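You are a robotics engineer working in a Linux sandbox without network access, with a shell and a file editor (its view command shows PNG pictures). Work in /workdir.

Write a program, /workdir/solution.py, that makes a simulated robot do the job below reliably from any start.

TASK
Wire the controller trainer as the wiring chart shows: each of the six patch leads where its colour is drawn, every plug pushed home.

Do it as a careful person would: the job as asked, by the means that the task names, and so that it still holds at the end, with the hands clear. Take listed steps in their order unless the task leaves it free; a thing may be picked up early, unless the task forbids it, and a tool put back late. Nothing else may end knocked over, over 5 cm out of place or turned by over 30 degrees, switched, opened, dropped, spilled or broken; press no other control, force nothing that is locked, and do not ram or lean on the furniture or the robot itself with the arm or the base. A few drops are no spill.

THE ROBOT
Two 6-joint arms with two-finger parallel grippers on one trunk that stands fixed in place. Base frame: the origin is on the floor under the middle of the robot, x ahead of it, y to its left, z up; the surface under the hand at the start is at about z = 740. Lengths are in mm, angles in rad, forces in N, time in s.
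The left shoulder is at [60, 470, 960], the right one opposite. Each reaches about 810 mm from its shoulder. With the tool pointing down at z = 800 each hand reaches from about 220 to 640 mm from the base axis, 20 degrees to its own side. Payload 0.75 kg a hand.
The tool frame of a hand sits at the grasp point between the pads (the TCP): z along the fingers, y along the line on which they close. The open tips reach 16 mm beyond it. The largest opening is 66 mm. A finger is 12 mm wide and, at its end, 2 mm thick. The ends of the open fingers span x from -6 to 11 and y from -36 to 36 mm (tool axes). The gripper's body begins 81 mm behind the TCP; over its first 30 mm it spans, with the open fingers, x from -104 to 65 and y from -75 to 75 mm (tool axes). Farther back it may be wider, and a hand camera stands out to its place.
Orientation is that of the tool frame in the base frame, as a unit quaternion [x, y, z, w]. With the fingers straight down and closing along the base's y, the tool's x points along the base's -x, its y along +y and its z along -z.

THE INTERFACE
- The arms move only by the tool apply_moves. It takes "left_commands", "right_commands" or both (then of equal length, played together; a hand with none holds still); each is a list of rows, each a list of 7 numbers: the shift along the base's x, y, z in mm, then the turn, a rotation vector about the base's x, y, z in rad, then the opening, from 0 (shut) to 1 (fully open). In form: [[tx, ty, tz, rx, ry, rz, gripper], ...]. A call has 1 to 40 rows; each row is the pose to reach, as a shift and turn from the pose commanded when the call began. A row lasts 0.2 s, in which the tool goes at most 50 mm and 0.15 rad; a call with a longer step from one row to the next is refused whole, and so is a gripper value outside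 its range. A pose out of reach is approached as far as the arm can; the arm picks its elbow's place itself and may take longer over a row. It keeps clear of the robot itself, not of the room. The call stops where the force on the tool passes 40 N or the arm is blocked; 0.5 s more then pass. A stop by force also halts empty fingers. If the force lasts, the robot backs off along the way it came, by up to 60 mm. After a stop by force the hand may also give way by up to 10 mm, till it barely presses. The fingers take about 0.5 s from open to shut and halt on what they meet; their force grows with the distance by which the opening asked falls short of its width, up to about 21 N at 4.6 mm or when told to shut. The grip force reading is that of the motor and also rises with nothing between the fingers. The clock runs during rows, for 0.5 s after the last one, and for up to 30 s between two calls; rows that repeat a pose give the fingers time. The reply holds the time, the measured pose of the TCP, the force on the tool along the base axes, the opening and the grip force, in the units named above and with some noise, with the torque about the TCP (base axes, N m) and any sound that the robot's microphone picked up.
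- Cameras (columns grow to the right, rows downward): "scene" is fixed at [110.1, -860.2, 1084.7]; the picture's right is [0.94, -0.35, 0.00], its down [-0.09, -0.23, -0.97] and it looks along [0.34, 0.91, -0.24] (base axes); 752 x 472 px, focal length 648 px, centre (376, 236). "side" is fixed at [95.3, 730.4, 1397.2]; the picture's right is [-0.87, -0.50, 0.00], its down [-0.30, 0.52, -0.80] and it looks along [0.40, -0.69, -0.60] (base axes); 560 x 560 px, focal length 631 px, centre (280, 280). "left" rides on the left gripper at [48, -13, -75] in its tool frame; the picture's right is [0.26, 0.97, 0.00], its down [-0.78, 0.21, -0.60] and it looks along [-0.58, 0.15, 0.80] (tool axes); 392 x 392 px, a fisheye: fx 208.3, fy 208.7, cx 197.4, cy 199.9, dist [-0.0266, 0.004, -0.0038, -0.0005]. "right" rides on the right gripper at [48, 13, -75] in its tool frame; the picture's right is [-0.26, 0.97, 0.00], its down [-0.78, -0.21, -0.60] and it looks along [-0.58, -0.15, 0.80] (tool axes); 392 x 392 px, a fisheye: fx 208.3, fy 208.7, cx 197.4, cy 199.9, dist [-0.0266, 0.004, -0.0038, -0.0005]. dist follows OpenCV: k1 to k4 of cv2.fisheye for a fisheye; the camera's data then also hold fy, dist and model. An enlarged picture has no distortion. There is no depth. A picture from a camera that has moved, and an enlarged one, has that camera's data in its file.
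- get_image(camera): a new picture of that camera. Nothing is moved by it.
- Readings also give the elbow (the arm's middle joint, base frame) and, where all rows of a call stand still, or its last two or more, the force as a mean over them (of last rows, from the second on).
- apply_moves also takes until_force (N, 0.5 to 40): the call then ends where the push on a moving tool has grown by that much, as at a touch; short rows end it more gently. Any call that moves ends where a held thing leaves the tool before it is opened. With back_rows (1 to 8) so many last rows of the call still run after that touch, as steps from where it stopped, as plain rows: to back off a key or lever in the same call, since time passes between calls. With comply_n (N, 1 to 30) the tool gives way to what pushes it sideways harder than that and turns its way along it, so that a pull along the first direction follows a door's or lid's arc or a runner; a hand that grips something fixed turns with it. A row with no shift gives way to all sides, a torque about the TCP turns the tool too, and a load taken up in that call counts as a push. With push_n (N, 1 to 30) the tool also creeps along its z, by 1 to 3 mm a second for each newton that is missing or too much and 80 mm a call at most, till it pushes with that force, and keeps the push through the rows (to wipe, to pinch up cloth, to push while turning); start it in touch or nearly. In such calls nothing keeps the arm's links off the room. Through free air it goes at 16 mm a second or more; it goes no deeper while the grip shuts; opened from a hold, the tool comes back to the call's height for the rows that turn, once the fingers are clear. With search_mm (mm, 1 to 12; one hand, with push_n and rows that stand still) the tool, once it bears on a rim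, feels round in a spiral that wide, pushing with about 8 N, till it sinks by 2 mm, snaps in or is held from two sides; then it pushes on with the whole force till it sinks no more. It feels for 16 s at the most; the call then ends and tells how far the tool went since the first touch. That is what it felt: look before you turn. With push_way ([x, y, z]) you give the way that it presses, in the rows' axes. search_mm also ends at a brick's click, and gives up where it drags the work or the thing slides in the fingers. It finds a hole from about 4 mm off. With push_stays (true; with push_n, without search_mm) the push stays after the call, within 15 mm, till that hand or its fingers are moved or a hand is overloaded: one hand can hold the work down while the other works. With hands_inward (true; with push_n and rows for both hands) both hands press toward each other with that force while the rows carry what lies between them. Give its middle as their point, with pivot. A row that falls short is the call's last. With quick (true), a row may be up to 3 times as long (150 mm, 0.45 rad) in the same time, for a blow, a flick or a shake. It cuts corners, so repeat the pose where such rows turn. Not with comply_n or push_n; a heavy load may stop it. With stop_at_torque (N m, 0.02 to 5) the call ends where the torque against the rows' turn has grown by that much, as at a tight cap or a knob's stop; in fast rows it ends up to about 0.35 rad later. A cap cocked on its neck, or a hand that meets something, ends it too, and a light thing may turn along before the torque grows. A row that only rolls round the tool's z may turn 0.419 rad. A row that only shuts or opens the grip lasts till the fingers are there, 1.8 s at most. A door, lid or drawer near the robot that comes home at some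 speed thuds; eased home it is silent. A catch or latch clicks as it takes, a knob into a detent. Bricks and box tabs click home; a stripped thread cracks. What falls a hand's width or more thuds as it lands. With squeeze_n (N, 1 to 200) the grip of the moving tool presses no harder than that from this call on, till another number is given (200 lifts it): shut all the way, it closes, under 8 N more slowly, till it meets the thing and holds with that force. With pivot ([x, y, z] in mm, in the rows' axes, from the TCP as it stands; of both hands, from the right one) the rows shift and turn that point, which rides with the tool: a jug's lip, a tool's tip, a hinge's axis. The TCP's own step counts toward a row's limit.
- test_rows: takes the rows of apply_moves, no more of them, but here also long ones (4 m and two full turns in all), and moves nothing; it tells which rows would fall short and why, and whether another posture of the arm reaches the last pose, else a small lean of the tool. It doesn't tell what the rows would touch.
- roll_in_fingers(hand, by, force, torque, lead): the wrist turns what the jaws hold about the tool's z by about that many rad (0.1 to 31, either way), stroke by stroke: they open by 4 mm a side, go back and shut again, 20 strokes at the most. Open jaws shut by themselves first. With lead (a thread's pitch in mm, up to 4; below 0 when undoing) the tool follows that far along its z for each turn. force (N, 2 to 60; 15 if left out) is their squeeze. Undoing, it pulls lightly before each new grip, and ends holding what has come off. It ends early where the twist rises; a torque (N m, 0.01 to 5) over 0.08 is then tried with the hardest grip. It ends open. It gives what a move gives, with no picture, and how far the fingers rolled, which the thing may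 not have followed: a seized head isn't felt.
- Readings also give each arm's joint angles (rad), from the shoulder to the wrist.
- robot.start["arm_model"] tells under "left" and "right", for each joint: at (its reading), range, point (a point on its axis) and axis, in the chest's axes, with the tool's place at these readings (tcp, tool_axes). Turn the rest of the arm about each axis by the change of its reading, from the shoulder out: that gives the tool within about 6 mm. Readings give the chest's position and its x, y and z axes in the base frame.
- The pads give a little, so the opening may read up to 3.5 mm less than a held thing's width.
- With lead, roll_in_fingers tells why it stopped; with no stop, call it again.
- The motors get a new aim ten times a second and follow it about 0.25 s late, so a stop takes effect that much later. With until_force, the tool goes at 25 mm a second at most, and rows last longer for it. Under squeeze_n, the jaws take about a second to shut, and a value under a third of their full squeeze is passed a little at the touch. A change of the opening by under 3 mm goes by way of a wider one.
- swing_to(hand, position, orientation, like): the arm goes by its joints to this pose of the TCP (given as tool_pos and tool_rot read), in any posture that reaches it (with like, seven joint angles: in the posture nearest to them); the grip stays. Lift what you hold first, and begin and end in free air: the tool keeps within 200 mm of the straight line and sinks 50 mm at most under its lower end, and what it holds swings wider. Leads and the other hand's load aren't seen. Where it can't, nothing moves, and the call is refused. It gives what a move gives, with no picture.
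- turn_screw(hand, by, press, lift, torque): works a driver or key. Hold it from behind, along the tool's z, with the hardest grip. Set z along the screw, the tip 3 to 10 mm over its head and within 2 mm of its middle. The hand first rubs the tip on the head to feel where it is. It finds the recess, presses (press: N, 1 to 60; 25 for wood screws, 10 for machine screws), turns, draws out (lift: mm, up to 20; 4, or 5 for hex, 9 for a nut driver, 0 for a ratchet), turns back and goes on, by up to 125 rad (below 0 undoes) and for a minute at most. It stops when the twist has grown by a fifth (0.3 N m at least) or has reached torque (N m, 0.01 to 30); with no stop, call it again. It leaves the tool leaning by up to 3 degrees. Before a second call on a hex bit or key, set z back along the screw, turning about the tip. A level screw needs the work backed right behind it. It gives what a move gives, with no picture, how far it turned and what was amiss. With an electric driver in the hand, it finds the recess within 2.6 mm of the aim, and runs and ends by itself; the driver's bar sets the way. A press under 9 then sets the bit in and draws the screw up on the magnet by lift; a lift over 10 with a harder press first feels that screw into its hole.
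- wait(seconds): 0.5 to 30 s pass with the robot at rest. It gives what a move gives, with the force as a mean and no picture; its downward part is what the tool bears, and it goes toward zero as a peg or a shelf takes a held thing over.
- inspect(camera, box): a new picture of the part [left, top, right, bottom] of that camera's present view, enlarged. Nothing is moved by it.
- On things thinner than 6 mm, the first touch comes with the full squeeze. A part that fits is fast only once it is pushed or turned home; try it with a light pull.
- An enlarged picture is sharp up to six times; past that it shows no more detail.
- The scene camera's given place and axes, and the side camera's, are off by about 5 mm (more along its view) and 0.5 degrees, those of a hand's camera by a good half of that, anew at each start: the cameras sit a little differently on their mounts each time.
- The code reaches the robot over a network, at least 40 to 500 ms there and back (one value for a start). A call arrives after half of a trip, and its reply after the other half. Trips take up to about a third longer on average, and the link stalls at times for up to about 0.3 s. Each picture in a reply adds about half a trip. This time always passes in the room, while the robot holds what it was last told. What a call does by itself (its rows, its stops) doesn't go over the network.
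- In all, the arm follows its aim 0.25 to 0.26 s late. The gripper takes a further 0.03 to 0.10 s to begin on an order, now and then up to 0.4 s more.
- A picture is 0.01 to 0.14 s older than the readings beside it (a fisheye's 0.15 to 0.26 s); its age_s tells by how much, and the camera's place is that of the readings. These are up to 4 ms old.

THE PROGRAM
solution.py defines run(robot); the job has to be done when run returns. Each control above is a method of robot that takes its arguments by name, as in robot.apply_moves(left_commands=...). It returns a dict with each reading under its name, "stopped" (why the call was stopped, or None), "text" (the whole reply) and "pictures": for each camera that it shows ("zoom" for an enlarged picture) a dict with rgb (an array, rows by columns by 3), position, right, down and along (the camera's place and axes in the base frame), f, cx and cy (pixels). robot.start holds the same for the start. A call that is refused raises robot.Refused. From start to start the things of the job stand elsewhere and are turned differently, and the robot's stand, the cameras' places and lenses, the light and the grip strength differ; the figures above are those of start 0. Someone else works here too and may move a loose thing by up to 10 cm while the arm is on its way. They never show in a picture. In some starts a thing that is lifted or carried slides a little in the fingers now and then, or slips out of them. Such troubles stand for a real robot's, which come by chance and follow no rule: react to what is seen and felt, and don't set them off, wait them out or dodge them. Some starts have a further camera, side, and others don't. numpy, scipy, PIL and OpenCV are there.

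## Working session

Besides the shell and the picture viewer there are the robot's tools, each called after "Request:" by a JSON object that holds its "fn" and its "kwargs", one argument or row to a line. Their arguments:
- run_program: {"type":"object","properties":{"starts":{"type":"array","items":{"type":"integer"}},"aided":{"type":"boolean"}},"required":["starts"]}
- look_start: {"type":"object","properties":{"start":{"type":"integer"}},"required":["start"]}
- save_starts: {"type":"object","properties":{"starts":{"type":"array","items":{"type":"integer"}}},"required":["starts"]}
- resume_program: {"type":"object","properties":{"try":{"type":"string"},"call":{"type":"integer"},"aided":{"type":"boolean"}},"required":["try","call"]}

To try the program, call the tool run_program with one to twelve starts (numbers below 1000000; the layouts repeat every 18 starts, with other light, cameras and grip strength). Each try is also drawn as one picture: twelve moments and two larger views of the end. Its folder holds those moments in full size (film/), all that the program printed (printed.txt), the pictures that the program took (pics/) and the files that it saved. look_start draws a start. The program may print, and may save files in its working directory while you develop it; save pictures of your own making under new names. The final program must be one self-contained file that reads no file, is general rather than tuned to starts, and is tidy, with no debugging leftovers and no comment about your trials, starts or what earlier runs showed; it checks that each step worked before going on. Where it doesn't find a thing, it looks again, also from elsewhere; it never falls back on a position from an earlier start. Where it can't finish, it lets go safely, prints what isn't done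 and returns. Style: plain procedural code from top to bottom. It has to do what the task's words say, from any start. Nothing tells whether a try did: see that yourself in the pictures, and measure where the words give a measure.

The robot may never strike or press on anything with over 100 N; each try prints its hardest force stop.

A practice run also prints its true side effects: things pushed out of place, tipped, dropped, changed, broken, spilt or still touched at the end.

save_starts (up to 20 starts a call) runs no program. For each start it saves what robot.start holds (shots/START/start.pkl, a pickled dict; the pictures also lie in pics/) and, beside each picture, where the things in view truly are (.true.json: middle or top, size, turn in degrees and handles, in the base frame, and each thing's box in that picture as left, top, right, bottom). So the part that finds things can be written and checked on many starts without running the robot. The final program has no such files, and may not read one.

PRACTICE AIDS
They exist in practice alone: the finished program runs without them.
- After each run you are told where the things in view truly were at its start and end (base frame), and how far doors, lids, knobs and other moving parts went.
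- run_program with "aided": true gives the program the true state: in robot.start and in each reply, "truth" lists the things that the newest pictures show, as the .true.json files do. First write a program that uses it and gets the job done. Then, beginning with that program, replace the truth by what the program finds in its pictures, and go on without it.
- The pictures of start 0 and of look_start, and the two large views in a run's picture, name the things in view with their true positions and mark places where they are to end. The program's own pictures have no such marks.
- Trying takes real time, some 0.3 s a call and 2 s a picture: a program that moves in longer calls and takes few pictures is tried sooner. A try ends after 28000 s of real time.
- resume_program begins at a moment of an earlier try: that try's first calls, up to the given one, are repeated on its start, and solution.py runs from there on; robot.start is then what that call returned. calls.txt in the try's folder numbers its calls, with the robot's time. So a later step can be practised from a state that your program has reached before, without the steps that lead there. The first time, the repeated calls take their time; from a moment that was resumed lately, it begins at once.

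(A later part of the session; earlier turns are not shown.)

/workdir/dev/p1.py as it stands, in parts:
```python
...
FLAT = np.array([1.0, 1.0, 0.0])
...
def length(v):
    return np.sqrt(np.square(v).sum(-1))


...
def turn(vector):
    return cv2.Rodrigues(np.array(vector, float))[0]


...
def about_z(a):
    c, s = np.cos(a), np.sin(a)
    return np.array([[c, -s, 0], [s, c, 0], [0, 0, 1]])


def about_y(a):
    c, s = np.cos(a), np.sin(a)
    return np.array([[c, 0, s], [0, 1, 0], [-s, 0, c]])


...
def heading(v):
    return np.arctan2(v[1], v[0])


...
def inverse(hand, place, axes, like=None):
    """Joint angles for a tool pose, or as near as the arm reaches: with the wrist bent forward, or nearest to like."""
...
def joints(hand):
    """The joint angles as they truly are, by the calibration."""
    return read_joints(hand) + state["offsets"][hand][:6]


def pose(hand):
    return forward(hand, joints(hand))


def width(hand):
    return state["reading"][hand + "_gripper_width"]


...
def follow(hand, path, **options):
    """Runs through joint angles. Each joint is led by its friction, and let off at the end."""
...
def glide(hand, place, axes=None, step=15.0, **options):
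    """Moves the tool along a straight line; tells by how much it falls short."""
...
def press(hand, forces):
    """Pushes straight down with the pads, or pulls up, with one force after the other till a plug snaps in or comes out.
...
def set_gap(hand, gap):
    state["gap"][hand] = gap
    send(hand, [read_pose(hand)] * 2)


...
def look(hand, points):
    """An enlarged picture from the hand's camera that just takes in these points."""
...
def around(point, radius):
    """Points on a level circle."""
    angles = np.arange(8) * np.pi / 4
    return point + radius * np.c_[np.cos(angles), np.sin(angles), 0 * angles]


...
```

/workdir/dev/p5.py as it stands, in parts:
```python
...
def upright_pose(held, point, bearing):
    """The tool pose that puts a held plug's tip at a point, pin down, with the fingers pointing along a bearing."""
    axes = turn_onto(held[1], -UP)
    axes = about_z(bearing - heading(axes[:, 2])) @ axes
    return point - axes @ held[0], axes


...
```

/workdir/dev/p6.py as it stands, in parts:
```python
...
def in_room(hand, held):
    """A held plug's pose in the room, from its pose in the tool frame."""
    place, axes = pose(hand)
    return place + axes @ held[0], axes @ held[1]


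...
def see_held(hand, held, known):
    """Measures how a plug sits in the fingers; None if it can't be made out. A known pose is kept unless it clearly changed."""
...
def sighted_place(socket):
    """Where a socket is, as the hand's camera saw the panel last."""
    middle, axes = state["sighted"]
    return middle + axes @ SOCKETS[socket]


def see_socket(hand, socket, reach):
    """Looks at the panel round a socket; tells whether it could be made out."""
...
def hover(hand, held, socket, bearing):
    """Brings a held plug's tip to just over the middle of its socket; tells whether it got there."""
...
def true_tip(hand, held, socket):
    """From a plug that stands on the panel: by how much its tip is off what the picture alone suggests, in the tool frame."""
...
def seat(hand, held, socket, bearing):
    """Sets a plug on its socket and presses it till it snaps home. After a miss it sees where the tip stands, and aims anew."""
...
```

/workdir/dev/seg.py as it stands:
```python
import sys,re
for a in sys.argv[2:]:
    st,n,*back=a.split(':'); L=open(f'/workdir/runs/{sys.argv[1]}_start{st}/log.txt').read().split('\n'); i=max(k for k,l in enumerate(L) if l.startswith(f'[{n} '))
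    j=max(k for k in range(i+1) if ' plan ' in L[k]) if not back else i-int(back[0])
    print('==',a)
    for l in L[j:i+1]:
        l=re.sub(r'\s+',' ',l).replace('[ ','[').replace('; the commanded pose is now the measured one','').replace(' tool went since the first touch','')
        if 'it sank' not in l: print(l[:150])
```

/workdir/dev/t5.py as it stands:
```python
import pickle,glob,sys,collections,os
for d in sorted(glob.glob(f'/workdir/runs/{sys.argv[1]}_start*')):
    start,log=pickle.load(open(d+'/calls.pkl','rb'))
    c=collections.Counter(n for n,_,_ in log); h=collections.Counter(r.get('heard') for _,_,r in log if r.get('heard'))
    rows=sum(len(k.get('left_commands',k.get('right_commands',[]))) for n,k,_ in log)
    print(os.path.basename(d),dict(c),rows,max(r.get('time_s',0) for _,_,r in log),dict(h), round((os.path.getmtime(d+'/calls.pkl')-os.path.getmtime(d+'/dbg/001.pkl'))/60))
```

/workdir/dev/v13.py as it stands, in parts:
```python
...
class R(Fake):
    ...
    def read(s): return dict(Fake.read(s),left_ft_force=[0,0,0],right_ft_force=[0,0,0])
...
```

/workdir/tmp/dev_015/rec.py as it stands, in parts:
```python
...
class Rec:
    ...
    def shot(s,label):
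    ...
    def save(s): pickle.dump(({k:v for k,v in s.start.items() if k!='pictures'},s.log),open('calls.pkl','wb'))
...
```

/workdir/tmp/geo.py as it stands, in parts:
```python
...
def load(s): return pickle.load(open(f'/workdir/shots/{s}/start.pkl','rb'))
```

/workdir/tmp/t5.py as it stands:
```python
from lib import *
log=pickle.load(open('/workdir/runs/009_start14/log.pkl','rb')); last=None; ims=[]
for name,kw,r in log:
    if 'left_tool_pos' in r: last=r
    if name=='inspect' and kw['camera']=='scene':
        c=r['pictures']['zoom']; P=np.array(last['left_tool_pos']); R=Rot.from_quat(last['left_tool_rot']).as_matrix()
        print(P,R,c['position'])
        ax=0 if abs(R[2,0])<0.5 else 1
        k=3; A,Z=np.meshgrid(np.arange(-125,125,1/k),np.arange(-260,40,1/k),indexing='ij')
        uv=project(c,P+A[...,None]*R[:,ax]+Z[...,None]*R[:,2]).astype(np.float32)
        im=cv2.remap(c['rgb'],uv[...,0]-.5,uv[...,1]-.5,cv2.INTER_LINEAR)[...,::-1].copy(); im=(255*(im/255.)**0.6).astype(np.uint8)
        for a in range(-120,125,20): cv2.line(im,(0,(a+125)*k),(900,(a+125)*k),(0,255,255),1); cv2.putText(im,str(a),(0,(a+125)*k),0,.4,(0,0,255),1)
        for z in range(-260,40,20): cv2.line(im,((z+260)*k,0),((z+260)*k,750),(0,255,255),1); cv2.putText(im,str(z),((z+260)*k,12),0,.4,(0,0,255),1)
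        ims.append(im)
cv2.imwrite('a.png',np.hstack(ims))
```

View /workdir/tmp/a.png

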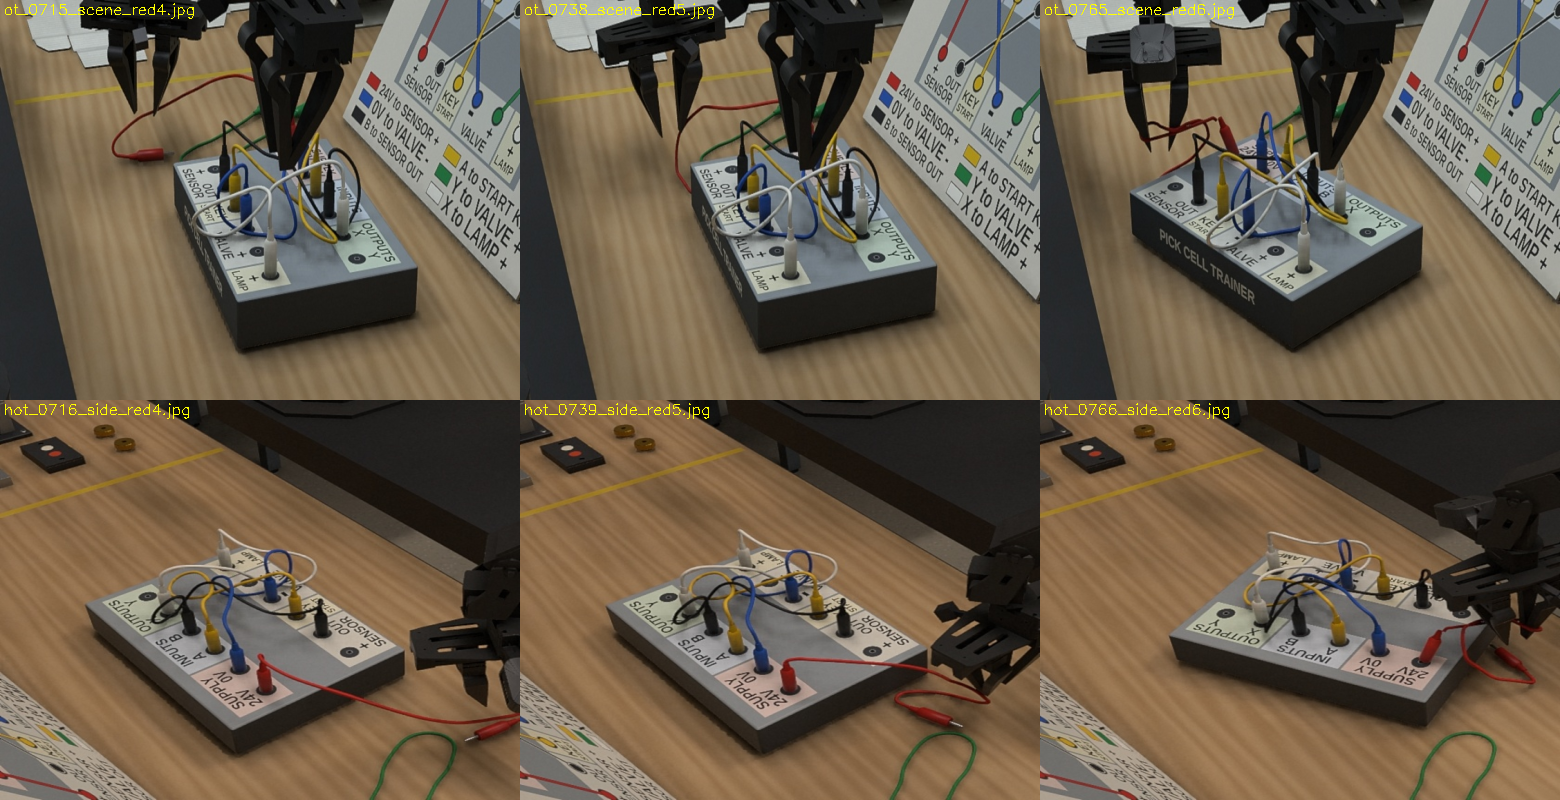

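```bash
cd /workdir/dev; cat > t14.py <<'E'
import sys,pickle,glob,re
from p1 import *
np.set_printoptions(precision=0,suppress=True,linewidth=220)
for d in sorted(glob.glob(f'/workdir/runs/{sys.argv[1]}_start*')):
    st,log=pickle.load(open(d+'/calls.pkl','rb'))
    L=open(d+'/log.txt').read().split('\n'); g=None; mv=None; out=[]
    for k,l in enumerate(L):
        n=re.match(r'\[(\d+)',l)
        if not n: continue
        n=int(n.group(1))
        if '] move' in l: mv=l
        if '] grip' in l: g=n
        if '] laid' in l and g and mv:
            hand='left' if 'move left' in mv else 'right'
            col=next(x for x in L[k:] if '=====' in x).split()[3] if any('=====' in x for x in L[k:]) else None
            if col in(None,'white'): continue
            def P(j): return [t for t in log[j][2].get('truth',[]) if t['name']==col+' plug']
            a,b,c=P(g-1),P(n-1),P(n+1)
            if len(a)<2 or len(b)<2 or len(c)<2: continue
            def split(ts,j):
                p=np.array(log[j][2][hand+'_tool_pos']); return sorted(ts,key=lambda t:length(np.array(t['centre'])-p))
            a,b,c=split(a,g-1),split(b,n-1),split(c,n-1)
            # yaw travelled
            tot=0
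            for j in range(g,n):
                name,kw,r=log[j]
                if hand+'_commands' in kw:
                    A=Rotation.from_quat(log[j-1][2][hand+'_tool_rot']).as_matrix() if hand+'_tool_rot' in log[j-1][2] else A
                    hs=[heading(A[:,1])]+[heading((turn(row[3:6])@A)[:,1]) for row in kw[hand+'_commands']]
                    tot+=np.degrees(np.unwrap(hs)[-1]-hs[0])
            S=lambda ts:np.degrees(heading(np.array(ts[0]['centre'])-ts[1]['centre']))
            w0=(a[0]['yaw']-S(a)+180)%360-180; w1=w0+tot-((S(b)-S(a)+180)%360-180)
            F=max(length(np.array(log[j][2][hand+'_ft_force'])*FLAT) for j in range(g+1,n) if hand+'_ft_force' in log[j][2])
            if a[1]['centre'][2]>790: print(d[-2:],col,g,'yaw',a[0]['yaw'],b[0]['yaw'],c[0]['yaw'],'rot',round(tot),'w',round(w0),round(w1),'spring',(c[0]['yaw']-b[0]['yaw']+180)%360-180,'F',round(F),'d',round(length(np.array(b[0]['centre'])-b[1]['centre'])),re.findall(r'-?\d+',mv.split('move')[1])[:2])
            g=None
E
python t14.py 019
```

```text
18 black 226 yaw 39.0 71.0 12.0 rot 9 w 123 173 spring -59.0 F 3 d 221 ['65', '180']
18 black 249 yaw 14.0 13.0 -15.0 rot -1 w 139 160 spring -28.0 F 1 d 227 ['115', '0']
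18 blue 407 yaw -9.0 -164.0 -46.0 rot 69 w -162 -96 spring 118.0 F 1 d 208 ['65', '180']
18 green 851 yaw 21.0 49.0 -5.0 rot 30 w 135 197 spring -54.0 F 2 d 204 ['115', '0']
18 green 871 yaw 14.0 95.0 34.0 rot 80 w 159 212 spring -61.0 F 11 d 192 ['51', '180']
20 yellow 114 yaw 135.0 111.0 169.0 rot -22 w 13 -18 spring 58.0 F 1 d 219 ['115', '0']
20 yellow 152 yaw 169.0 170.0 -163.0 rot 2 w 38 7 spring 27.0 F 3 d 212 ['90', '0']
20 black 267 yaw 28.0 75.0 6.0 rot 21 w 115 177 spring -69.0 F 2 d 222 ['90', '180']
20 black 288 yaw 6.0 11.0 -17.0 rot 3 w 135 160 spring -28.0 F 0 d 228 ['115', '0']
20 blue 390 yaw -14.0 -29.0 15.0 rot -16 w -87 -184 spring 44.0 F 2 d 225 ['115', '0']
20 green 891 yaw 121.0 -108.0 165.0 rot 90 w -106 -29 spring -87.0 F 1 d 190 ['90', '180']
22 yellow 112 yaw 108.0 70.0 103.0 rot -36 w 32 -16 spring 33.0 F 2 d 199 ['90', '0']
22 black 209 yaw 65.0 51.0 0.0 rot -17 w 178 170 spring -51.0 F 1 d 240 ['115', '0']
22 blue 319 yaw -23.0 -46.0 -55.0 rot -81 w -74 -189 spring -9.0 F 3 d 161 ['115', '0']
22 red 565 yaw 167.0 29.0 144.0 rot -138 w 91 -56 spring 115.0 F 4 d 141 ['90', '0']
22 green 702 yaw 33.0 91.0 36.0 rot 58 w 160 196 spring -55.0 F 2 d 176 ['115', '0']
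24 yellow 120 yaw 124.0 71.0 112.0 rot -41 w 41 -15 spring 41.0 F 1 d 196 ['90', '0']
24 black 288 yaw 41.0 90.0 49.0 rot 50 w 118 169 spring -41.0 F 3 d 223 ['90', '0']
24 red 701 yaw 154.0 149.0 -176.0 rot -6 w 83 13 spring 35.0 F 3 d 214 ['90', '0']
27 yellow 104 yaw 117.0 87.0 115.0 rot -19 w 57 7 spring 28.0 F 2 d 198 ['90', '180']
27 black 278 yaw 65.0 92.0 37.0 rot 25 w 151 177 spring -55.0 F 3 d 223 ['115', '0']
27 black 298 yaw 37.0 12.0 -27.0 rot -27 w 124 155 spring -39.0 F 1 d 236 ['130', '0']
27 black 340 yaw 130.0 -26.0 30.0 rot 119 w -84 -2 spring 56.0 F 2 d 206 ['90', '180']
27 black 360 yaw 39.0 -179.0 -46.0 rot -227 w 146 -102 spring 133.0 F 2 d 186 ['62', '180']
27 red 880 yaw 75.0 171.0 78.0 rot 96 w -77 95 spring -93.0 F 4 d 144 ['90', '180']
27 red 918 yaw 78.0 -5.0 -53.0 rot 272 w -1 221 spring -48.0 F 4 d 154 ['90', '180']
27 green 1062 yaw 146.0 -34.0 178.0 rot 226 w -84 151 spring -148.0 F 8 d 189 ['90', '0']
27 green 1084 yaw 178.0 -90.0 -96.0 rot 92 w -36 -7 spring -6.0 F 1 d 168 ['115', '0']
28 yellow 134 yaw 133.0 88.0 139.0 rot -19 w 55 -7 spring 51.0 F 2 d 199 ['90', '180']
28 yellow 155 yaw 141.0 172.0 -168.0 rot 31 w 17 8 spring 20.0 F 1 d 214 ['115', '0']
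28 black 252 yaw -2.0 13.0 -31.0 rot 14 w 133 163 spring -44.0 F 1 d 230 ['130', '0']
28 blue 396 yaw 0.0 -90.0 -13.0 rot -90 w -74 -173 spring 77.0 F 1 d 207 ['90', '0']
28 blue 416 yaw -13.0 -88.0 2.0 rot -77 w -98 -213 spring 90.0 F 1 d 185 ['90', '0']
28 blue 436 yaw 2.0 -52.0 50.0 rot -51 w -122 -200 spring 102.0 F 1 d 208 ['115', '0']
28 red 930 yaw -76.0 -10.0 -6.0 rot 65 w -152 -177 spring 4.0 F 1 d 211 ['90', '0']
28 green 1157 yaw -44.0 70.0 17.0 rot 103 w 99 178 spring -53.0 F 3 d 187 ['90', '0']
30 yellow 114 yaw 132.0 50.0 114.0 rot -72 w 32 -111 spring 64.0 F 5 d 187 ['65', '180']
30 blue 509 yaw 154.0 109.0 173.0 rot -44 w 52 -24 spring 64.0 F 6 d 208 ['115', '0']
30 red 983 yaw -178.0 131.0 -178.0 rot -52 w 64 -4 spring 51.0 F 3 d 213 ['90', '0']
31 yellow 111 yaw 116.0 86.0 134.0 rot -23 w 51 -34 spring 48.0 F 2 d 198 ['90', '180']
31 black 213 yaw 78.0 49.0 -2.0 rot -29 w -178 -165 spring -51.0 F 1 d 227 ['90', '180']
31 blue 382 yaw 111.0 168.0 111.0 rot 59 w -59 11 spring -57.0 F 3 d 209 ['90', '0']
31 red 752 yaw -26.0 -29.0 -134.0 rot -4 w -144 -167 spring -105.0 F 2 d 212 ['65', '180']
32 black 218 yaw 103.0 -32.0 -17.0 rot -131 w -153 -307 spring 15.0 F 3 d 197 ['90', '180']
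32 blue 360 yaw 176.0 145.0 155.0 rot -30 w 35 21 spring 10.0 F 1 d 246 ['90', '0']
32 red 708 yaw 81.0 -34.0 83.0 rot 250 w -33 199 spring 117.0 F 4 d 214 ['90', '0']
32 red 731 yaw 143.0 -59.0 19.0 rot 287 w 13 281 spring 78.0 F 19 d 150 ['90', '180']
32 red 758 yaw 23.0 -165.0 -5.0 rot -213 w -114 -361 spring 160.0 F 22 d 74 ['90', '0']
32 red 786 yaw -158.0 -39.0 -33.0 rot -27 w 47 153 spring 6.0 F 4 d 201 ['51', '180']
32 red 859 yaw -165.0 165.0 13.0 rot -18 w 172 95 spring -152.0 F 5 d 137 ['51', '180']
32 red 907 yaw -21.0 -33.0 26.0 rot -18 w -101 -141 spring 59.0 F 5 d 119 ['51', '180']
32 red 982 yaw 19.0 -118.0 -9.0 rot -23 w -80 -27 spring 109.0 F 4 d 201 ['51', '180']
32 red 1029 yaw -12.0 -80.0 7.0 rot 19 w -40 -72 spring 87.0 F 8 d 112 ['51', '180']
33 black 191 yaw 49.0 10.0 -30.0 rot -41 w 125 157 spring -40.0 F 2 d 234 ['130', '0']
33 black 231 yaw -39.0 -153.0 -54.0 rot -132 w 110 -69 spring 99.0 F 3 d 197 ['90', '180']
33 green 810 yaw 0.0 71.0 34.0 rot 71 w 127 159 spring -37.0 F 1 d 166 ['90', '0']
34 yellow 107 yaw 109.0 90.0 115.0 rot -14 w 29 13 spring 25.0 F 2 d 198 ['90', '180']
34 yellow 127 yaw 115.0 108.0 134.0 rot 0 w 34 10 spring 26.0 F 2 d 204 ['90', '180']
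34 black 270 yaw 74.0 52.0 -3.0 rot -24 w 148 180 spring -55.0 F 2 d 221 ['115', '0']
34 black 292 yaw -3.0 11.0 -18.0 rot 13 w 128 152 spring -29.0 F 4 d 234 ['90', '0']
34 blue 416 yaw -83.0 66.0 -167.0 rot -50 w 179 99 spring 127.0 F 1 d 229 ['90', '0']
35 yellow 128 yaw 138.0 174.0 -145.0 rot 32 w 13 -9 spring 41.0 F 3 d 202 ['115', '0']
35 black 314 yaw 9.0 54.0 -8.0 rot 43 w 136 189 spring -62.0 F 3 d 227 ['115', '0']
35 blue 505 yaw 156.0 105.0 124.0 rot -47 w 45 0 spring 19.0 F 2 d 212 ['90', '0']
35 green 1164 yaw -63.0 -169.0 -98.0 rot -107 w 51 -38 spring 71.0 F 1 d 196 ['90', '180']
```

```bash
cd /workdir/dev; for a in 31:719 31:883 24:557 33:411 32:167; do python seg.py 019 $a | grep -E "==|contact|peck|bearing|held|aim 4" | cut -c1-130 | awk '/aim 4/{last=$0;next}{if(last&&/peck/)print last; last=""; print}' | grep -v "^.*held.*24$"; done
```

```text
== 31:719
[619 1232s] bearing left 0 0.2 -92.0
[630 1251s] aim 4 [-0. 0. 3.9]
[633 1255s] peck miss [1.2 2.5 0.1] 10.9 drift [0.7 -0.4 -2.9] NOTE [0.8, 2.2, 0.2] NOTE (7, [0.0, -0.1, -0.4]) NOTE (0, [0.2, -0.
[635 1255s] contact -3.4 [2.2 -1. 0. ]
[642 1266s] peck miss [-0.6 0.3 -4.2] 10.9 drift [0.7 -0.4 -3.3] NOTE [1.4, 2.7, 5.2] NOTE (8, [-2.5, 2.1, -9.3]) NOTE (0, [-2.2, 
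[644 1266s] contact -12.5 [-0.8 8.9 0. ]
[650 1276s] peck miss [0.9 2. 2.1] 10.9 drift [1.4 -0.9 -6.8] NOTE [1.6, 3.3, 6.0] NOTE (10, [-1.5, 1.2, -4.4]) NOTE (0, [-1.2, 0.
[652 1276s] contact -2.3 [2.6 -5.9 -0. ]
[657 1284s] aim 4 [0.6 0.5 5.3]
[660 1288s] peck miss [0.5 -0. 0.1] 10.9 drift [0.4 -0.3 -2.2] NOTE [1.7, 2.3, 6.0] NOTE (10, [-3.0, 1.9, -6.7]) NOTE (0, [-2.2, 1
[662 1288s] contact -1.4 [-0.1 0.9 0. ]
[667 1296s] aim 4 [-0.2 -0.1 4.2]
[670 1301s] peck miss [-0.8 0.3 -4.5] 10.9 drift [0.3 -0.2 -1.4] NOTE [0.6, 1.6, 5.0] NOTE (10, [-1.5, 1.5, -9.6]) NOTE (0, [-1.1,
[672 1301s] contact -10.8 [-0.6 7.4 0. ]
[675 1306s] bearing left 0 0.3 -69.0
[686 1320s] aim 4 [0.3 -0.2 5. ]
[689 1326s] peck miss [0.5 0.9 -1.4] 10.9 drift [0.7 -0.4 -2.9] NOTE [0.2, 0.1, -1.2] NOTE (7, [0.5, 0.2, -0.5]) NOTE (0, [0.8, 0.
[691 1326s] contact -4.9 [-0.2 1.4 0. ]
[696 1333s] aim 4 [0.6 0.5 7.7]
[699 1338s] peck miss [2.4 3.1 1.3] 10.9 drift [1. -0.6 -4.8] NOTE [2.0, 2.5, 1.0] NOTE (8, [-0.4, 0.0, -0.4]) NOTE (0, [0.5, -0.2
[701 1338s] contact -1.7 [4.8 -3.6 0.1]
[708 1350s] aim 4 [-0.8 -1.2 5. ]
[714 1358s] peck SNAP [-0.7 -0.3 -13.8] 10.9 drift [0.3 -0.2 -1.6] NOTE [0.3, -0.3, -1.3] NOTE (10, [-0.2, 0.5, -6.1]) NOTE (0, [-
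[719 1364s] ===== red 2 9
== 31:883
[774 1476s] bearing left 6 0.8 -101.0
[787 1496s] peck miss [0.7 0.8 0.4] 10.9 drift [0.5 -0.3 -2.3] NOTE [0.7, 0.6, 0.4] NOTE (7, [0.0, 0.1, -0.2]) NOTE (0, [0.1, 0.0,
[789 1496s] contact -1.0 [0.4 -2.3 -0. ]
[794 1504s] aim 4 [0.3 0.3 5.6]
[797 1508s] peck miss [1.1 1.8 -0. ] 10.9 drift [0.2 -0.1 -1. ] NOTE [1.1, 1.9, 0.1] NOTE (8, [-0.1, 0.1, -0.2]) NOTE (0, [-0.1, 0
[799 1508s] contact -0.8 [1.6 -2.3 -0. ]
[805 1518s] peck miss [-1.4 -0.3 -3.7] 10.9 drift [0.1 -0.1 -0.8] NOTE [-0.2, 2.3, 3.8] NOTE (10, [-2.4, 1.7, -7.6]) NOTE (0, [-2.
[807 1518s] contact -13.2 [0.5 12.9 0. ]
[812 1525s] aim 4 [0.5 0.6 6.7]
[815 1530s] peck miss [1.8 2.1 1.7] 10.9 drift [1.1 -1. -6.8] NOTE [1.7, 2.0, 1.8] NOTE (10, [0.1, 0.1, -0.4]) NOTE (0, [0.1, 0.0,
[817 1530s] contact -0.8 [1.8 -6.7 -0. ]
[824 1541s] aim 4 [0.7 2.1 7.6]
[827 1546s] peck miss [0.9 2.2 -0.1] 10.9 drift [0.1 -0.1 -0.8] NOTE [1.0, 2.0, -0.0] NOTE (10, [-0.1, 0.2, -0.4]) NOTE (0, [0.1, 
[829 1546s] contact -0.6 [1.3 -3.8 -0. ]
[832 1552s] bearing left 6 1.0 -83.0
[843 1566s] aim 4 [-0.1 -0.1 4.8]
[846 1570s] peck miss [1.4 0.5 0.1] 10.9 drift [0.5 -0.3 -2.3] NOTE [1.2, 0.1, 0.1] NOTE (7, [0.1, 0.1, -0.2]) NOTE (0, [0.3, -0.1
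[848 1570s] contact 0.1 [1.2 -3.1 -0. ]
[854 1580s] peck miss [-0.5 0.2 -3.8] 10.9 drift [-0. 0. 0.1] NOTE [1.7, 1.6, 2.4] NOTE (8, [-1.6, 1.9, -6.2]) NOTE (0, [-1.6, 1.7
[856 1580s] contact -12.5 [-3.4 12.2 0. ]
[862 1590s] aim 4 [-0.1 0.3 3.8]
[865 1594s] peck miss [2.5 1.9 2. ] 10.9 drift [1.1 -1. -6.8] NOTE [2.5, 2.0, 2.1] NOTE (10, [-0.1, 0.2, -0.3]) NOTE (0, [-0.1, 0.
[867 1594s] contact -0.1 [3.5 -8.1 -0. ]
[872 1602s] aim 4 [-0.1 -0.7 6.2]
[878 1611s] peck SNAP [-0.4 -0.2 -13.5] 10.9 drift [0. -0. -0.1] NOTE [0.7, 0.9, -1.0] NOTE (10, [-1.3, 1.0, -6.0]) NOTE (0, [-1.0
[883 1616s] ===== red 5 10
== 24:557
[481 993s] bearing right 4 0.3 96.0
[493 1012s] peck miss [1. -0.4 -4.7] 10.9 drift [0. 0. 0.] NOTE [1.1, 0.6, -2.1] NOTE (7, [0.6, -0.2, -2.6]) NOTE (0, [0.7, -0.1, 
[495 1012s] contact -11.0 [-0.1 -9. 0. ]
[501 1022s] aim 4 [0.1 0.7 4.9]
[504 1027s] peck miss [1.4 -2. 3.1] 10.9 drift [1.4 0.9 -6.8] NOTE [0.6, -1.2, 3.0] NOTE (8, [-0.2, 0.0, -1.1]) NOTE (0, [0.4, 0.5
[506 1027s] contact 0.8 [1.9 9. -0. ]
[513 1039s] peck miss [0.1 -0.3 -0.1] 10.9 drift [-0.2 -0.1 0.8] NOTE [0.9, 0.0, 4.1] NOTE (10, [-1.2, -1.6, -5.3]) NOTE (0, [0.2,
[515 1039s] contact 1.4 [0.2 1.2 -0. ]
[521 1049s] peck miss [0.2 -0.4 -1.6] 10.9 drift [-0.3 -0.2 1.3] NOTE [1.0, -1.9, 3.5] NOTE (10, [-1.4, -1.2, -5.5]) NOTE (0, [-1.
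[523 1049s] contact -1.0 [0.2 -4.3 0. ]
[529 1059s] aim 4 [0.8 -0.2 5.2]
[532 1064s] peck miss [1.2 -1.8 0.1] 10.9 drift [0.2 0.1 -1. ] NOTE [1.8, -1.5, 0.8] NOTE (10, [0.3, -0.7, -1.1]) NOTE (0, [0.5, -
[534 1064s] contact -1.4 [1.3 2.9 -0. ]
[537 1070s] bearing right 4 0.5 78.0
[552 1090s] peck SNAP [-1.7 0. -13.8] 10.9 drift [0. 0. 0.] NOTE [1.2, 0.2, -0.9] NOTE (7, [-0.8, -1.6, -6.4]) NOTE (0, [-0.7, -1.
[557 1096s] ===== white 1 7
== 33:411
[333 729s] bearing left 1 0.6 -96.0
[345 750s] aim 4 [0.4 0.6 4. ]
[348 755s] peck miss [0.6 -0. -2.2] 11.2 drift [0. 0. 0.] NOTE [-0.0, 0.2, -1.5] NOTE (7, [-0.4, -0.2, -0.8]) NOTE (0, [-0.4, -0.4
[350 755s] contact -5.6 [-0.1 4.6 -0. ]
[357 766s] peck miss [1.3 2.2 1. ] 11.2 drift [1.2 -0.7 -5.5] NOTE [1.1, 2.0, 1.1] NOTE (8, [0.0, 0.0, -0.3]) NOTE (0, [0.1, -0.1,
[359 766s] contact -2.1 [2.2 -4.5 0. ]
[366 776s] peck miss [-0.6 0.1 -3.4] 11.2 drift [0.4 -0.2 -2. ] NOTE [0.4, 2.5, 4.7] NOTE (10, [-2.5, 1.4, -8.0]) NOTE (0, [-2.2, 
[368 776s] contact -11.6 [-0.1 9.4 -0. ]
[375 787s] peck miss [1.2 1.9 2.7] 11.2 drift [1.4 -0.8 -6.8] NOTE [1.0, 1.3, 4.5] NOTE (10, [-0.4, 0.5, -2.9]) NOTE (0, [0.4, -0.
[377 787s] contact 1.2 [2.4 -7.6 0. ]
[384 797s] peck miss [0.2 0.4 -1.7] 11.2 drift [-0.2 0.1 1.1] NOTE [-0.1, -0.6, -0.1] NOTE (10, [0.1, 0.4, -2.4]) NOTE (0, [0.6, -
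[386 797s] contact -3.2 [-0.2 2.2 -0. ]
[389 802s] bearing left 1 0.9 -78.0
[400 816s] aim 4 [0.3 -0.5 4.5]
[406 824s] peck SNAP [-0.7 0. -13.9] 11.2 drift [0. 0. 0.] NOTE [0.3, 0.3, -2.6] NOTE (7, [-0.3, -0.1, -3.8]) NOTE (0, [-0.3, 0.3,
[411 830s] ===== blue 2 5
== 32:167
[112 305s] bearing left 8 0.3 -28.0
[125 328s] peck miss [0.8 0.5 -4.8] 10.9 drift [0. 0. 0.] NOTE [0.5, -0.7, -1.3] NOTE (7, [0.8, 1.1, -3.8]) NOTE (0, [0.8, 0.9, -3
[127 328s] contact -10.4 [-7.8 3. -0.1]
[133 338s] aim 4 [0.1 -0.1 5.9]
[136 343s] peck miss [2.5 -0.6 2.4] 10.9 drift [1.3 -0.8 -6.8] NOTE [2.5, -0.4, 2.5] NOTE (8, [0.1, 0.0, -0.3]) NOTE (0, [-0.1, -0
[138 343s] contact -1.5 [6.5 -3.1 0.1]
[144 353s] peck miss [-1.5 0.2 -4.3] 10.7 drift [0.3 -0.2 -1.5] NOTE [1.6, -1.6, 5.5] NOTE (10, [-1.4, 3.1, -9.8]) NOTE (0, [-1.7,
[146 353s] contact -10.4 [-8.5 3.2 -0.1]
[152 362s] peck miss [0.7 -0.8 3. ] 10.7 drift [1.3 -0.8 -6.8] NOTE [2.0, -1.6, 6.6] NOTE (10, [-1.1, 1.7, -4.2]) NOTE (0, [-0.8, 
[154 362s] contact -0.8 [4. -2.4 0. ]
[162 375s] peck SNAP [-0.8 -0.2 -14.3] 10.7 drift [0.1 -0.1 -0.7] NOTE [2.1, -1.3, 5.8] NOTE (10, [-2.4, 2.6, -13.0]) NOTE (0, [-2
[167 380s] ===== yellow 1 2
```

```bash
cd /workdir/dev; cat > t15.py <<'E'
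import sys,pickle,glob,re
from p1 import *
for d in sorted(glob.glob(f'/workdir/runs/{sys.argv[1]}_start*')):
    st,log=pickle.load(open(d+'/calls.pkl','rb'))
    L=open(d+'/log.txt').read().split('\n'); out=[]
    for k,l in enumerate(L):
        if '] peck miss' in l:
            n=int(re.match(r'\[(\d+)',l).group(1)); v=list(map(float,re.findall(r'-?\d+\.?\d*',l.split('miss')[1])))
            r=log[n-1][2]; h='left' if 'left_commands' in log[n-1][1] else 'right'; p=np.array(r[h+'_tool_pos'])
            T=[t for t in r.get('truth',[]) if t['name'].endswith('plug') and length(np.array(t['centre'])-p)<25]
            c=next((x for x in L[k+1:k+5] if 'contact' in x),None)
            if T: out.append(f"({v[0]:.1f},{v[1]:.1f},{v[2]:.1f} z{T[0]['centre'][2]-819:.0f} b{float(c.split()[3]) if c else 99:.0f})")
    print(d[-2:],' '.join(out))
E
python t15.py 019
```

```text
18 (-0.3,0.2,-4.4 z-5 b-12) (1.8,1.8,2.0 z-1 b-2) (2.7,2.4,-0.1 z-1 b-2) (1.0,-0.7,-1.5 z-1 b-5) (0.9,1.2,-0.2 z-1 b-4) (1.4,1.3,0.1 z-1 b-3) (0.5,2.6,0.2 z-1 b-3) (1.4,0.3,0.6 z-1 b-2) (-1.0,0.0,-3.3 z-4 b-10) (1.6,1.6,2.1 z-1 b-2) (0.3,1.9,-2.2 z-1 b-6) (0.5,2.6,-0.1 z-1 b-6) (1.3,1.7,0.6 z0 b-5) (1.2,1.5,-0.9 z-1 b-7) (2.1,0.8,-0.1 z-1 b-0) (2.2,2.5,0.1 z-1 b0) (-2.2,0.8,-4.2 z-5 b-8) (2.3,2.5,3.2 z-1 b-0) (0.5,0.4,0.1 z-1 b0) (0.7,-0.3,-5.5 z-6 b-17) (1.2,2.3,1.7 z-1 b-1)
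20 (0.7,-0.3,-1.7 z-2 b-4) (0.5,-1.3,1.3 z0 b0) (0.8,0.2,-0.7 z-1 b-1) (-1.7,-0.3,-3.2 z-4 b-8) (1.6,1.3,2.9 z-1 b-1) (0.5,-0.8,-1.2 z-2 b-3) (1.6,1.3,0.5 z-1 b-1)
22 
24 (0.8,2.8,-0.5 z-1 b-1) (0.8,0.9,-1.1 z-2 b-3) (0.9,2.2,0.6 z-1 b-1)
27 (0.8,-0.5,-1.9 z-1 b-4) (-0.3,-1.0,0.4 z0 b-3) (0.5,-0.1,-4.0 z-5 b-13) (1.3,-0.9,1.7 z-1 b-4) (0.4,0.1,1.1 z0 b-2) (0.7,0.0,-1.8 z-2 b-6) (1.7,2.6,1.1 z-1 b-2) (-0.3,-0.3,-4.0 z-5 b-16) (1.2,1.0,1.1 z-1 b-2) (1.1,0.5,-0.2 z-1 b-3) (1.1,-0.3,-5.0 z-5 b-18) (0.1,0.2,1.2 z-1 b-2)
28 (0.9,-0.6,-1.9 z-2 b-5) (0.4,1.1,1.3 z-1 b-2) (-0.3,-0.2,-3.6 z-4 b-9) (1.0,-1.9,2.6 z-1 b-1) (-1.3,-0.3,-3.5 z-4 b-8) (1.5,1.7,3.2 z-1 b-1) (1.2,0.8,-0.0 z-1 b-1) (-0.1,0.2,-0.2 z-1 b-1) (1.6,2.2,0.8 z-1 b-0) (0.0,-0.4,-4.6 z-5 b-10) (0.9,2.4,3.3 z-1 b-0) (1.6,1.9,1.9 z-1 b1) (-0.9,-0.0,-5.2 z-6 b-10) (2.8,2.8,3.6 z-1 b0)
30 (0.5,0.0,-2.7 z-2 b-6) (2.5,0.3,1.4 z-1 b-2) (0.4,1.7,0.9 z0 b-2) (-1.8,-0.6,-5.1 z-5 b-12) (2.2,0.7,1.8 z-1 b-4) (-0.0,0.2,-1.5 z-2 b-4) (0.5,-3.1,1.1 z-1 b-1) (0.8,-0.5,-1.8 z-1 b-3) (0.1,0.4,-3.0 z-4 b-10) (1.5,2.1,2.3 z-1 b-2) (2.2,2.4,1.4 z1 b1) (0.4,-0.9,-0.5 z0 b-0) (-0.9,0.6,-5.4 z-6 b-12) (2.8,-1.3,2.6 z-1 b-1) (2.0,-0.1,-1.7 z-2 b-5) (1.6,0.3,-1.1 z-2 b-2)
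31 (-0.1,0.5,-1.5 z-1 b-4) (-0.0,0.4,-1.1 z-2 b-6) (1.2,2.5,0.1 z-1 b-3) (-0.6,0.3,-4.2 z-5 b-12) (0.9,2.0,2.1 z0 b-2) (0.5,-0.0,0.1 z0 b-1) (-0.8,0.3,-4.5 z-4 b-11) (0.5,0.9,-1.4 z-2 b-5) (2.4,3.1,1.3 z0 b-2) (0.7,0.8,0.4 z-1 b-1) (1.1,1.8,-0.0 z-1 b-1) (-1.4,-0.3,-3.7 z-5 b-13) (1.8,2.1,1.7 z-1 b-1) (0.9,2.2,-0.1 z-1 b-1) (1.4,0.5,0.1 z-1 b0) (-0.5,0.2,-3.8 z-4 b-12) (2.5,1.9,2.0 z-1 b-0)
32 (0.8,0.5,-4.8 z-5 b-10) (2.5,-0.6,2.4 z-1 b-2) (-1.5,0.2,-4.3 z-5 b-10) (0.7,-0.8,3.0 z0 b-1)
33 (0.6,-0.0,-2.2 z-2 b-6) (1.3,2.2,1.0 z-1 b-2) (-0.6,0.1,-3.4 z-4 b-12) (1.2,1.9,2.7 z1 b1) (0.2,0.4,-1.7 z-1 b-3)
34 
35 (0.7,-0.2,-1.4 z-2 b-2) (-2.6,0.1,-1.8 z-3 b-6) (2.7,-1.2,2.6 z-1 b-1) (1.7,0.8,1.0 z1 b2) (1.6,-1.2,-1.0 z0 b0) (1.1,-0.9,-1.3 z-2 b-4) (1.4,-2.8,2.5 z1 b1) (0.5,-1.1,-1.3 z0 b-2) (0.8,-1.2,-0.9 z-2 b-4) (0.2,-0.2,0.5 z-1 b-1) (1.6,-1.4,-0.1 z-1 b-2) (-1.0,-0.2,-1.9 z-3 b-7) (2.4,-1.9,2.4 z-1 b-1) (-0.2,0.4,-3.3 z-4 b-10) (1.8,-0.4,2.3 z-1 b-0)
```

```bash
cd /workdir/dev; cat ed.py; for a in 24:270 33:702 34:397 18:1065; do python seg.py 019 $a:45 | grep -E "==|held|bearing" | tail -3 | cut -c1-110;  done; grep -h "=====" ../runs/019_start{24,33,34}/log.txt | grep -E "black [12] |red [23] |blue [01] " ; sed -n '268,273p' ../runs/019_start24/calls.txt | cut -c1-200; python t5.py 019
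```

```text
class F:
    def __init__(s,f): s.f=f; s.s=open(f).read()
    def rep(s,a,b,n=1):
        assert s.s.count(a)==n,(s.s.count(a),a); s.s=s.s.replace(a,b)
    def between(s,a,b,new):
        i=s.s.index(a); j=s.s.index(b,i+1) if b else len(s.s); s.s=s.s[:i]+new+s.s[j:]
    def save(s): open(s.f,'w').write(s.s)
[255 566s] bearing right 3 0.2 92.0
[259 577s #47] held 0.76 0.81 [25.3 -0.5 36.2] 50.5 -1.4 24
[262 580s #49] held 0.69 0.76 [25.2 0. 36.2] 50.4 0.2 24
[668 1284s] bearing left 6 0.2 -115.0
[672 1292s #156] held 0.83 0.89 [27.6 -1.7 33.1] 51.9 -1.1 24
[675 1294s #158] held 0.68 0.93 [28.3 -1.8 31.9] 53.6 -1.5 24
[380 831s] bearing left 1 0.2 -110.0
[384 839s #71] held 0.68 0.72 [28.1 -0.6 33.5] 50.7 -0.8 24
[387 842s #73] held 0.77 0.83 [28.1 -0.5 33.4] 50.8 -0.2 24
[1020 1827s #239] held 0.77 0.87 [32.5 -1.1 27.4] 62.1 0.2 24
[1030 1839s #242] held 0.55 0.64 [32.5 -1.1 27.3] 62.2 -0.2 24
[1039 1849s #245] held 0.81 0.8 [32.5 -1.1 27.3] 62.3 -0.3 24
[236 528s] ===== black 1 2
[275 598s] ===== black 2 3
[359 785s] ===== blue 0 4
[397 845s] ===== blue 1 5
[685 1350s] ===== red 2 9
[709 1400s] ===== red 3 9
[199 456s] ===== black 1 3
[215 486s] ===== black 2 3
[293 639s] ===== blue 0 4
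[317 694s] ===== blue 1 4
[654 1259s] ===== red 2 9
[707 1338s] ===== red 3 10
[233 536s] ===== black 1 3
[255 582s] ===== black 2 3
[362 793s] ===== blue 0 4
[402 864s] ===== blue 1 5
[670 1413s] ===== red 2 8
[705 1488s] ===== red 3 8
268 589.2 s apply_moves
269 590.5 s apply_moves
270 591.9 s apply_moves
271 593.2 s apply_moves
272 595.8 s apply_moves
273 596.0 s inspect
019_start18 {'apply_moves': 700, 'inspect': 354, 'wait': 25} 6321 1915.2 {'snap': 12} 47
019_start20 {'apply_moves': 586, 'inspect': 329, 'wait': 28} 5870 1706.6 {'snap': 12} 35
019_start22 {'apply_moves': 466, 'inspect': 266, 'wait': 23} 4980 1619.1 {'snap': 12} 31
019_start24 {'apply_moves': 572, 'inspect': 315, 'wait': 25} 5687 1790.0 {'snap': 13, 'pop': 1} 37
019_start27 {'apply_moves': 706, 'inspect': 399, 'wait': 33} 6942 1991.4 {'snap': 12} 42
019_start28 {'apply_moves': 770, 'inspect': 409, 'wait': 31} 7228 2185.5 {'snap': 13, 'pop': 1} 48
019_start30 {'apply_moves': 813, 'inspect': 438, 'wait': 28} 7587 2210.8 {'snap': 12} 53
019_start31 {'apply_moves': 725, 'inspect': 451, 'wait': 33} 7939 2354.1 {'snap': 10, 'thud, thud': 1} 44
019_start32 {'apply_moves': 727, 'inspect': 413, 'wait': 29} 7563 2338.2 {'snap': 9} 53
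019_start33 {'apply_moves': 538, 'inspect': 300, 'wait': 24} 5549 1627.4 {'snap': 12} 33
019_start34 {'apply_moves': 639, 'inspect': 421, 'wait': 34} 7789 2360.5 {'snap': 8, 'thud, thud': 1} 52
019_start35 {'apply_moves': 756, 'inspect': 433, 'wait': 27} 6996 2071.5 {'snap': 13, 'pop': 1} 46
```

```bash
cd /workdir/dev; mkdir -p bak19; cp p?.py bak19/; cat > /workdir/solution.py <<'E'
import sys, pickle, os, time, glob, traceback; sys.path.insert(0,'/workdir/dev')
import p6
from p6 import *
from rec import Rec
CASES={'24':(236,'black','right',3,92,[25.2,0,36.2],50.4),'34':(362,'blue','left',1,-110,[28.1,-.5,33.4],50.8),
       '33':(654,'red','left',6,-115,[28.3,-1.8,31.9],53.6),'18':(997,'green','right',10,None,[32.5,-1.1,27.3],62.3)}
def tz(robot,hand):
    p=pose(hand)[0]; T=[t for t in robot.truth if t['name']==state['colour']+' plug']; t=min(T,key=lambda t:length(np.array(t['centre'])-p))
    return round((sum(t['foot_top_z'])+t['centre'][2]-776-833-805)/3,1),t['tilt']
def views(robot,hand,socket,label):
    for r in (45,24):
        v=look(hand,around(sighted_place(socket)+(10 if r<30 else 0)*UP,r)); log('standing',label,socket,tz(robot,hand),view=v,panel=state['sighted'])
def sweep(hand,held,socket,bearing,radius):
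    path=[joints(hand)]
    for k,a in enumerate(np.arange(0,9.5,0.4)):
        r=min(radius,5+4*k,max(4*(23-k),0)); z=1.5 if k==0 else -3
        path.append(inverse(hand,*upright_pose(held,sighted_place(socket)+r*about_z(bearing+a)[:,0]+z*UP,bearing),path[-1]))
    for part in (path[1:7],path[7:14],path[14:21],path[21:]):
        follow(hand,part); log('sweep',(in_room(hand,held)[0]-sighted_place(socket))@about_z(bearing),state['reading'][hand+'_ft_force'],view=look(hand,around(sighted_place(socket),45)))
def run(robot):
    s=os.getcwd().split('_start')[1]; n,colour,hand,socket,bearing,tip,ang=CASES[s]
    robot=Rec(robot)
    try:
        state.update(pickle.load(open(f'/workdir/runs/019_start{s}/state_{n}.pkl','rb')))
        state.update(robot=robot,logger=robot.logger,colour=colour,note=[],views=[]); robot.cams=state['cams']; state['reading']=robot.wait(seconds=0.5)
        state['gap'][hand]=23; state['sighted']=state['panel']
        held=np.array(tip,float),about_y(np.radians(ang))[:,2]; bearing=heading(pose(hand)[1][:,2])
        see_socket(hand,socket,45)
        def tests():
            set_gap(hand,0); log('closed',width(hand),tz(robot,hand))
            press(hand,[13,17,21]); log('repress',state['heard'],tz(robot,hand))
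            press(hand,[-4]); log('pull4',state['heard'],tz(robot,hand))
            press(hand,[13,17,21]); log('repress',state['heard'],tz(robot,hand))
            set_gap(hand,23); views(robot,hand,socket,'again')
        views(robot,hand,socket,'first'); tests()
        for radius in (13,20,26):
            set_gap(hand,0); press(hand,np.linspace(-12,-26,10)); log('out',state['heard'],tz(robot,hand))
            glide(hand,*upright_pose(held,sighted_place(socket)+22*UP,bearing),step=8)
            see_socket(hand,socket,45); held=see_held(hand,held,True) or held
            aimed=held[0]+state['drift'][hand],held[1]
            hover(hand,aimed,socket,bearing)
            sweep(hand,aimed,socket,bearing,radius)
            see_socket(hand,socket,45); held=see_held(hand,held,True) or held
            if (in_room(hand,aimed)[0]-sighted_place(socket))[2]>-2.8: aimed=held[0]+true_tip(hand,held,socket),held[1]
            error=np.zeros(3)
            for k in range(5):
                error=in_room(hand,aimed)[0]-sighted_place(socket); log('slide',error@about_z(bearing),state['reading'][hand+'_ft_force'],tz(robot,hand))
                if error[2]<-2.8 or length(error*FLAT)<0.6: break
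                glide(hand,*upright_pose(aimed,sighted_place(socket)-2*UP+0.3*error*FLAT,bearing),step=4)
            press(hand,[8]); error=in_room(hand,aimed)[0]-sighted_place(socket); log('peck',error@about_z(bearing),tz(robot,hand))
            if error[2]<-2.8:
                if 'snap' not in state['heard']: press(hand,[13,17,21,25])
                log('pressed',state['heard'],tz(robot,hand))
            else:
                glide(hand,pose(hand)[0]+6*UP,step=6); log('seat',seat(hand,held,socket,bearing))
            set_gap(hand,23); views(robot,hand,socket,'after'); robot.shot(f'r{radius}')
            if tz(robot,hand)[0]<1.4: break
        tests()
    except Exception: p6.log(traceback.format_exc()); print(traceback.format_exc()[-300:])
    finally: robot.save()
E
```

```text
(no output)
```

Request:
{"fn": "resume_program", "kwargs": {
  "try": "019_start24",
  "call": 271,
  "aided": true
}}

```text
start 24: the program ran to its end; ended at 790 s after 155 calls; force stops 0; side effects: patch black a is still touched; picture: runs/020_start24/film.png
truly, at the start (base frame, mm): red patch lead middle [424.0, -261.0, 742.0]; red plug middle [527.0, -248.0, 746.0], turned -96.0 degrees; red plug middle [547.0, -293.0, 746.0], turned -96.0 degrees; blue patch lead middle [470.0, 450.0, 742.0]; blue plug middle [573.0, 438.0, 746.0], turned -110.0 degrees; blue plug middle [581.0, 389.0, 746.0], turned -110.0 degrees; black patch lead middle [274.0, -218.0, 742.0]; black plug middle [352.0, -150.0, 746.0], turned -62.0 degrees; black plug middle [394.0, -176.0, 746.0], turned -62.0 degrees; yellow patch lead middle [331.0, 182.0, 742.0]; yellow plug middle [415.0, 242.0, 746.0], turned -67.0 degrees; yellow plug middle [454.0, 212.0, 746.0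], turned -67.0 degrees; green patch lead middle [433.0, 354.0, 742.0]; green plug middle [531.0, 320.0, 746.0], turned -122.0 degrees; green plug middle [529.0, 271.0, 746.0], turned -122.0 degrees; white patch lead middle [411.0, -384.0, 742.0]
truly, at the end (base frame, mm): red patch lead middle [424.0, -261.0, 742.0]; red plug middle [527.0, -248.0, 746.0], turned -95.0 degrees; red plug middle [547.0, -293.0, 746.0], turned -96.0 degrees; blue patch lead middle [470.0, 450.0, 742.0]; blue plug middle [573.0, 438.0, 746.0], turned -110.0 degrees; blue plug middle [581.0, 389.0, 746.0], turned -110.0 degrees; black patch lead middle [532.0, -61.0, 765.0]; black plug middle [477.0, 4.0, 796.0], turned 132.0 degrees; black plug middle [493.0, -173.0, 746.0], turned 48.0 degrees; yellow patch lead middle [438.0, 25.0, 841.0]; yellow plug middle [445.0, 52.0, 805.0], turned -15.0 degrees; yellow plug middle [354.0, 44.0, 805.0], turned -29.0 degrees; green patch lead middle [433.0, 354.0, 742.0]; green plug middle [531.0, 320.0, 746.0], turned -122.0 degrees; green plug middle [529.0, 271.0, 746.0], turned -122.0 degrees; white patch lead middle [411.0, -384.0, 742.0]
```

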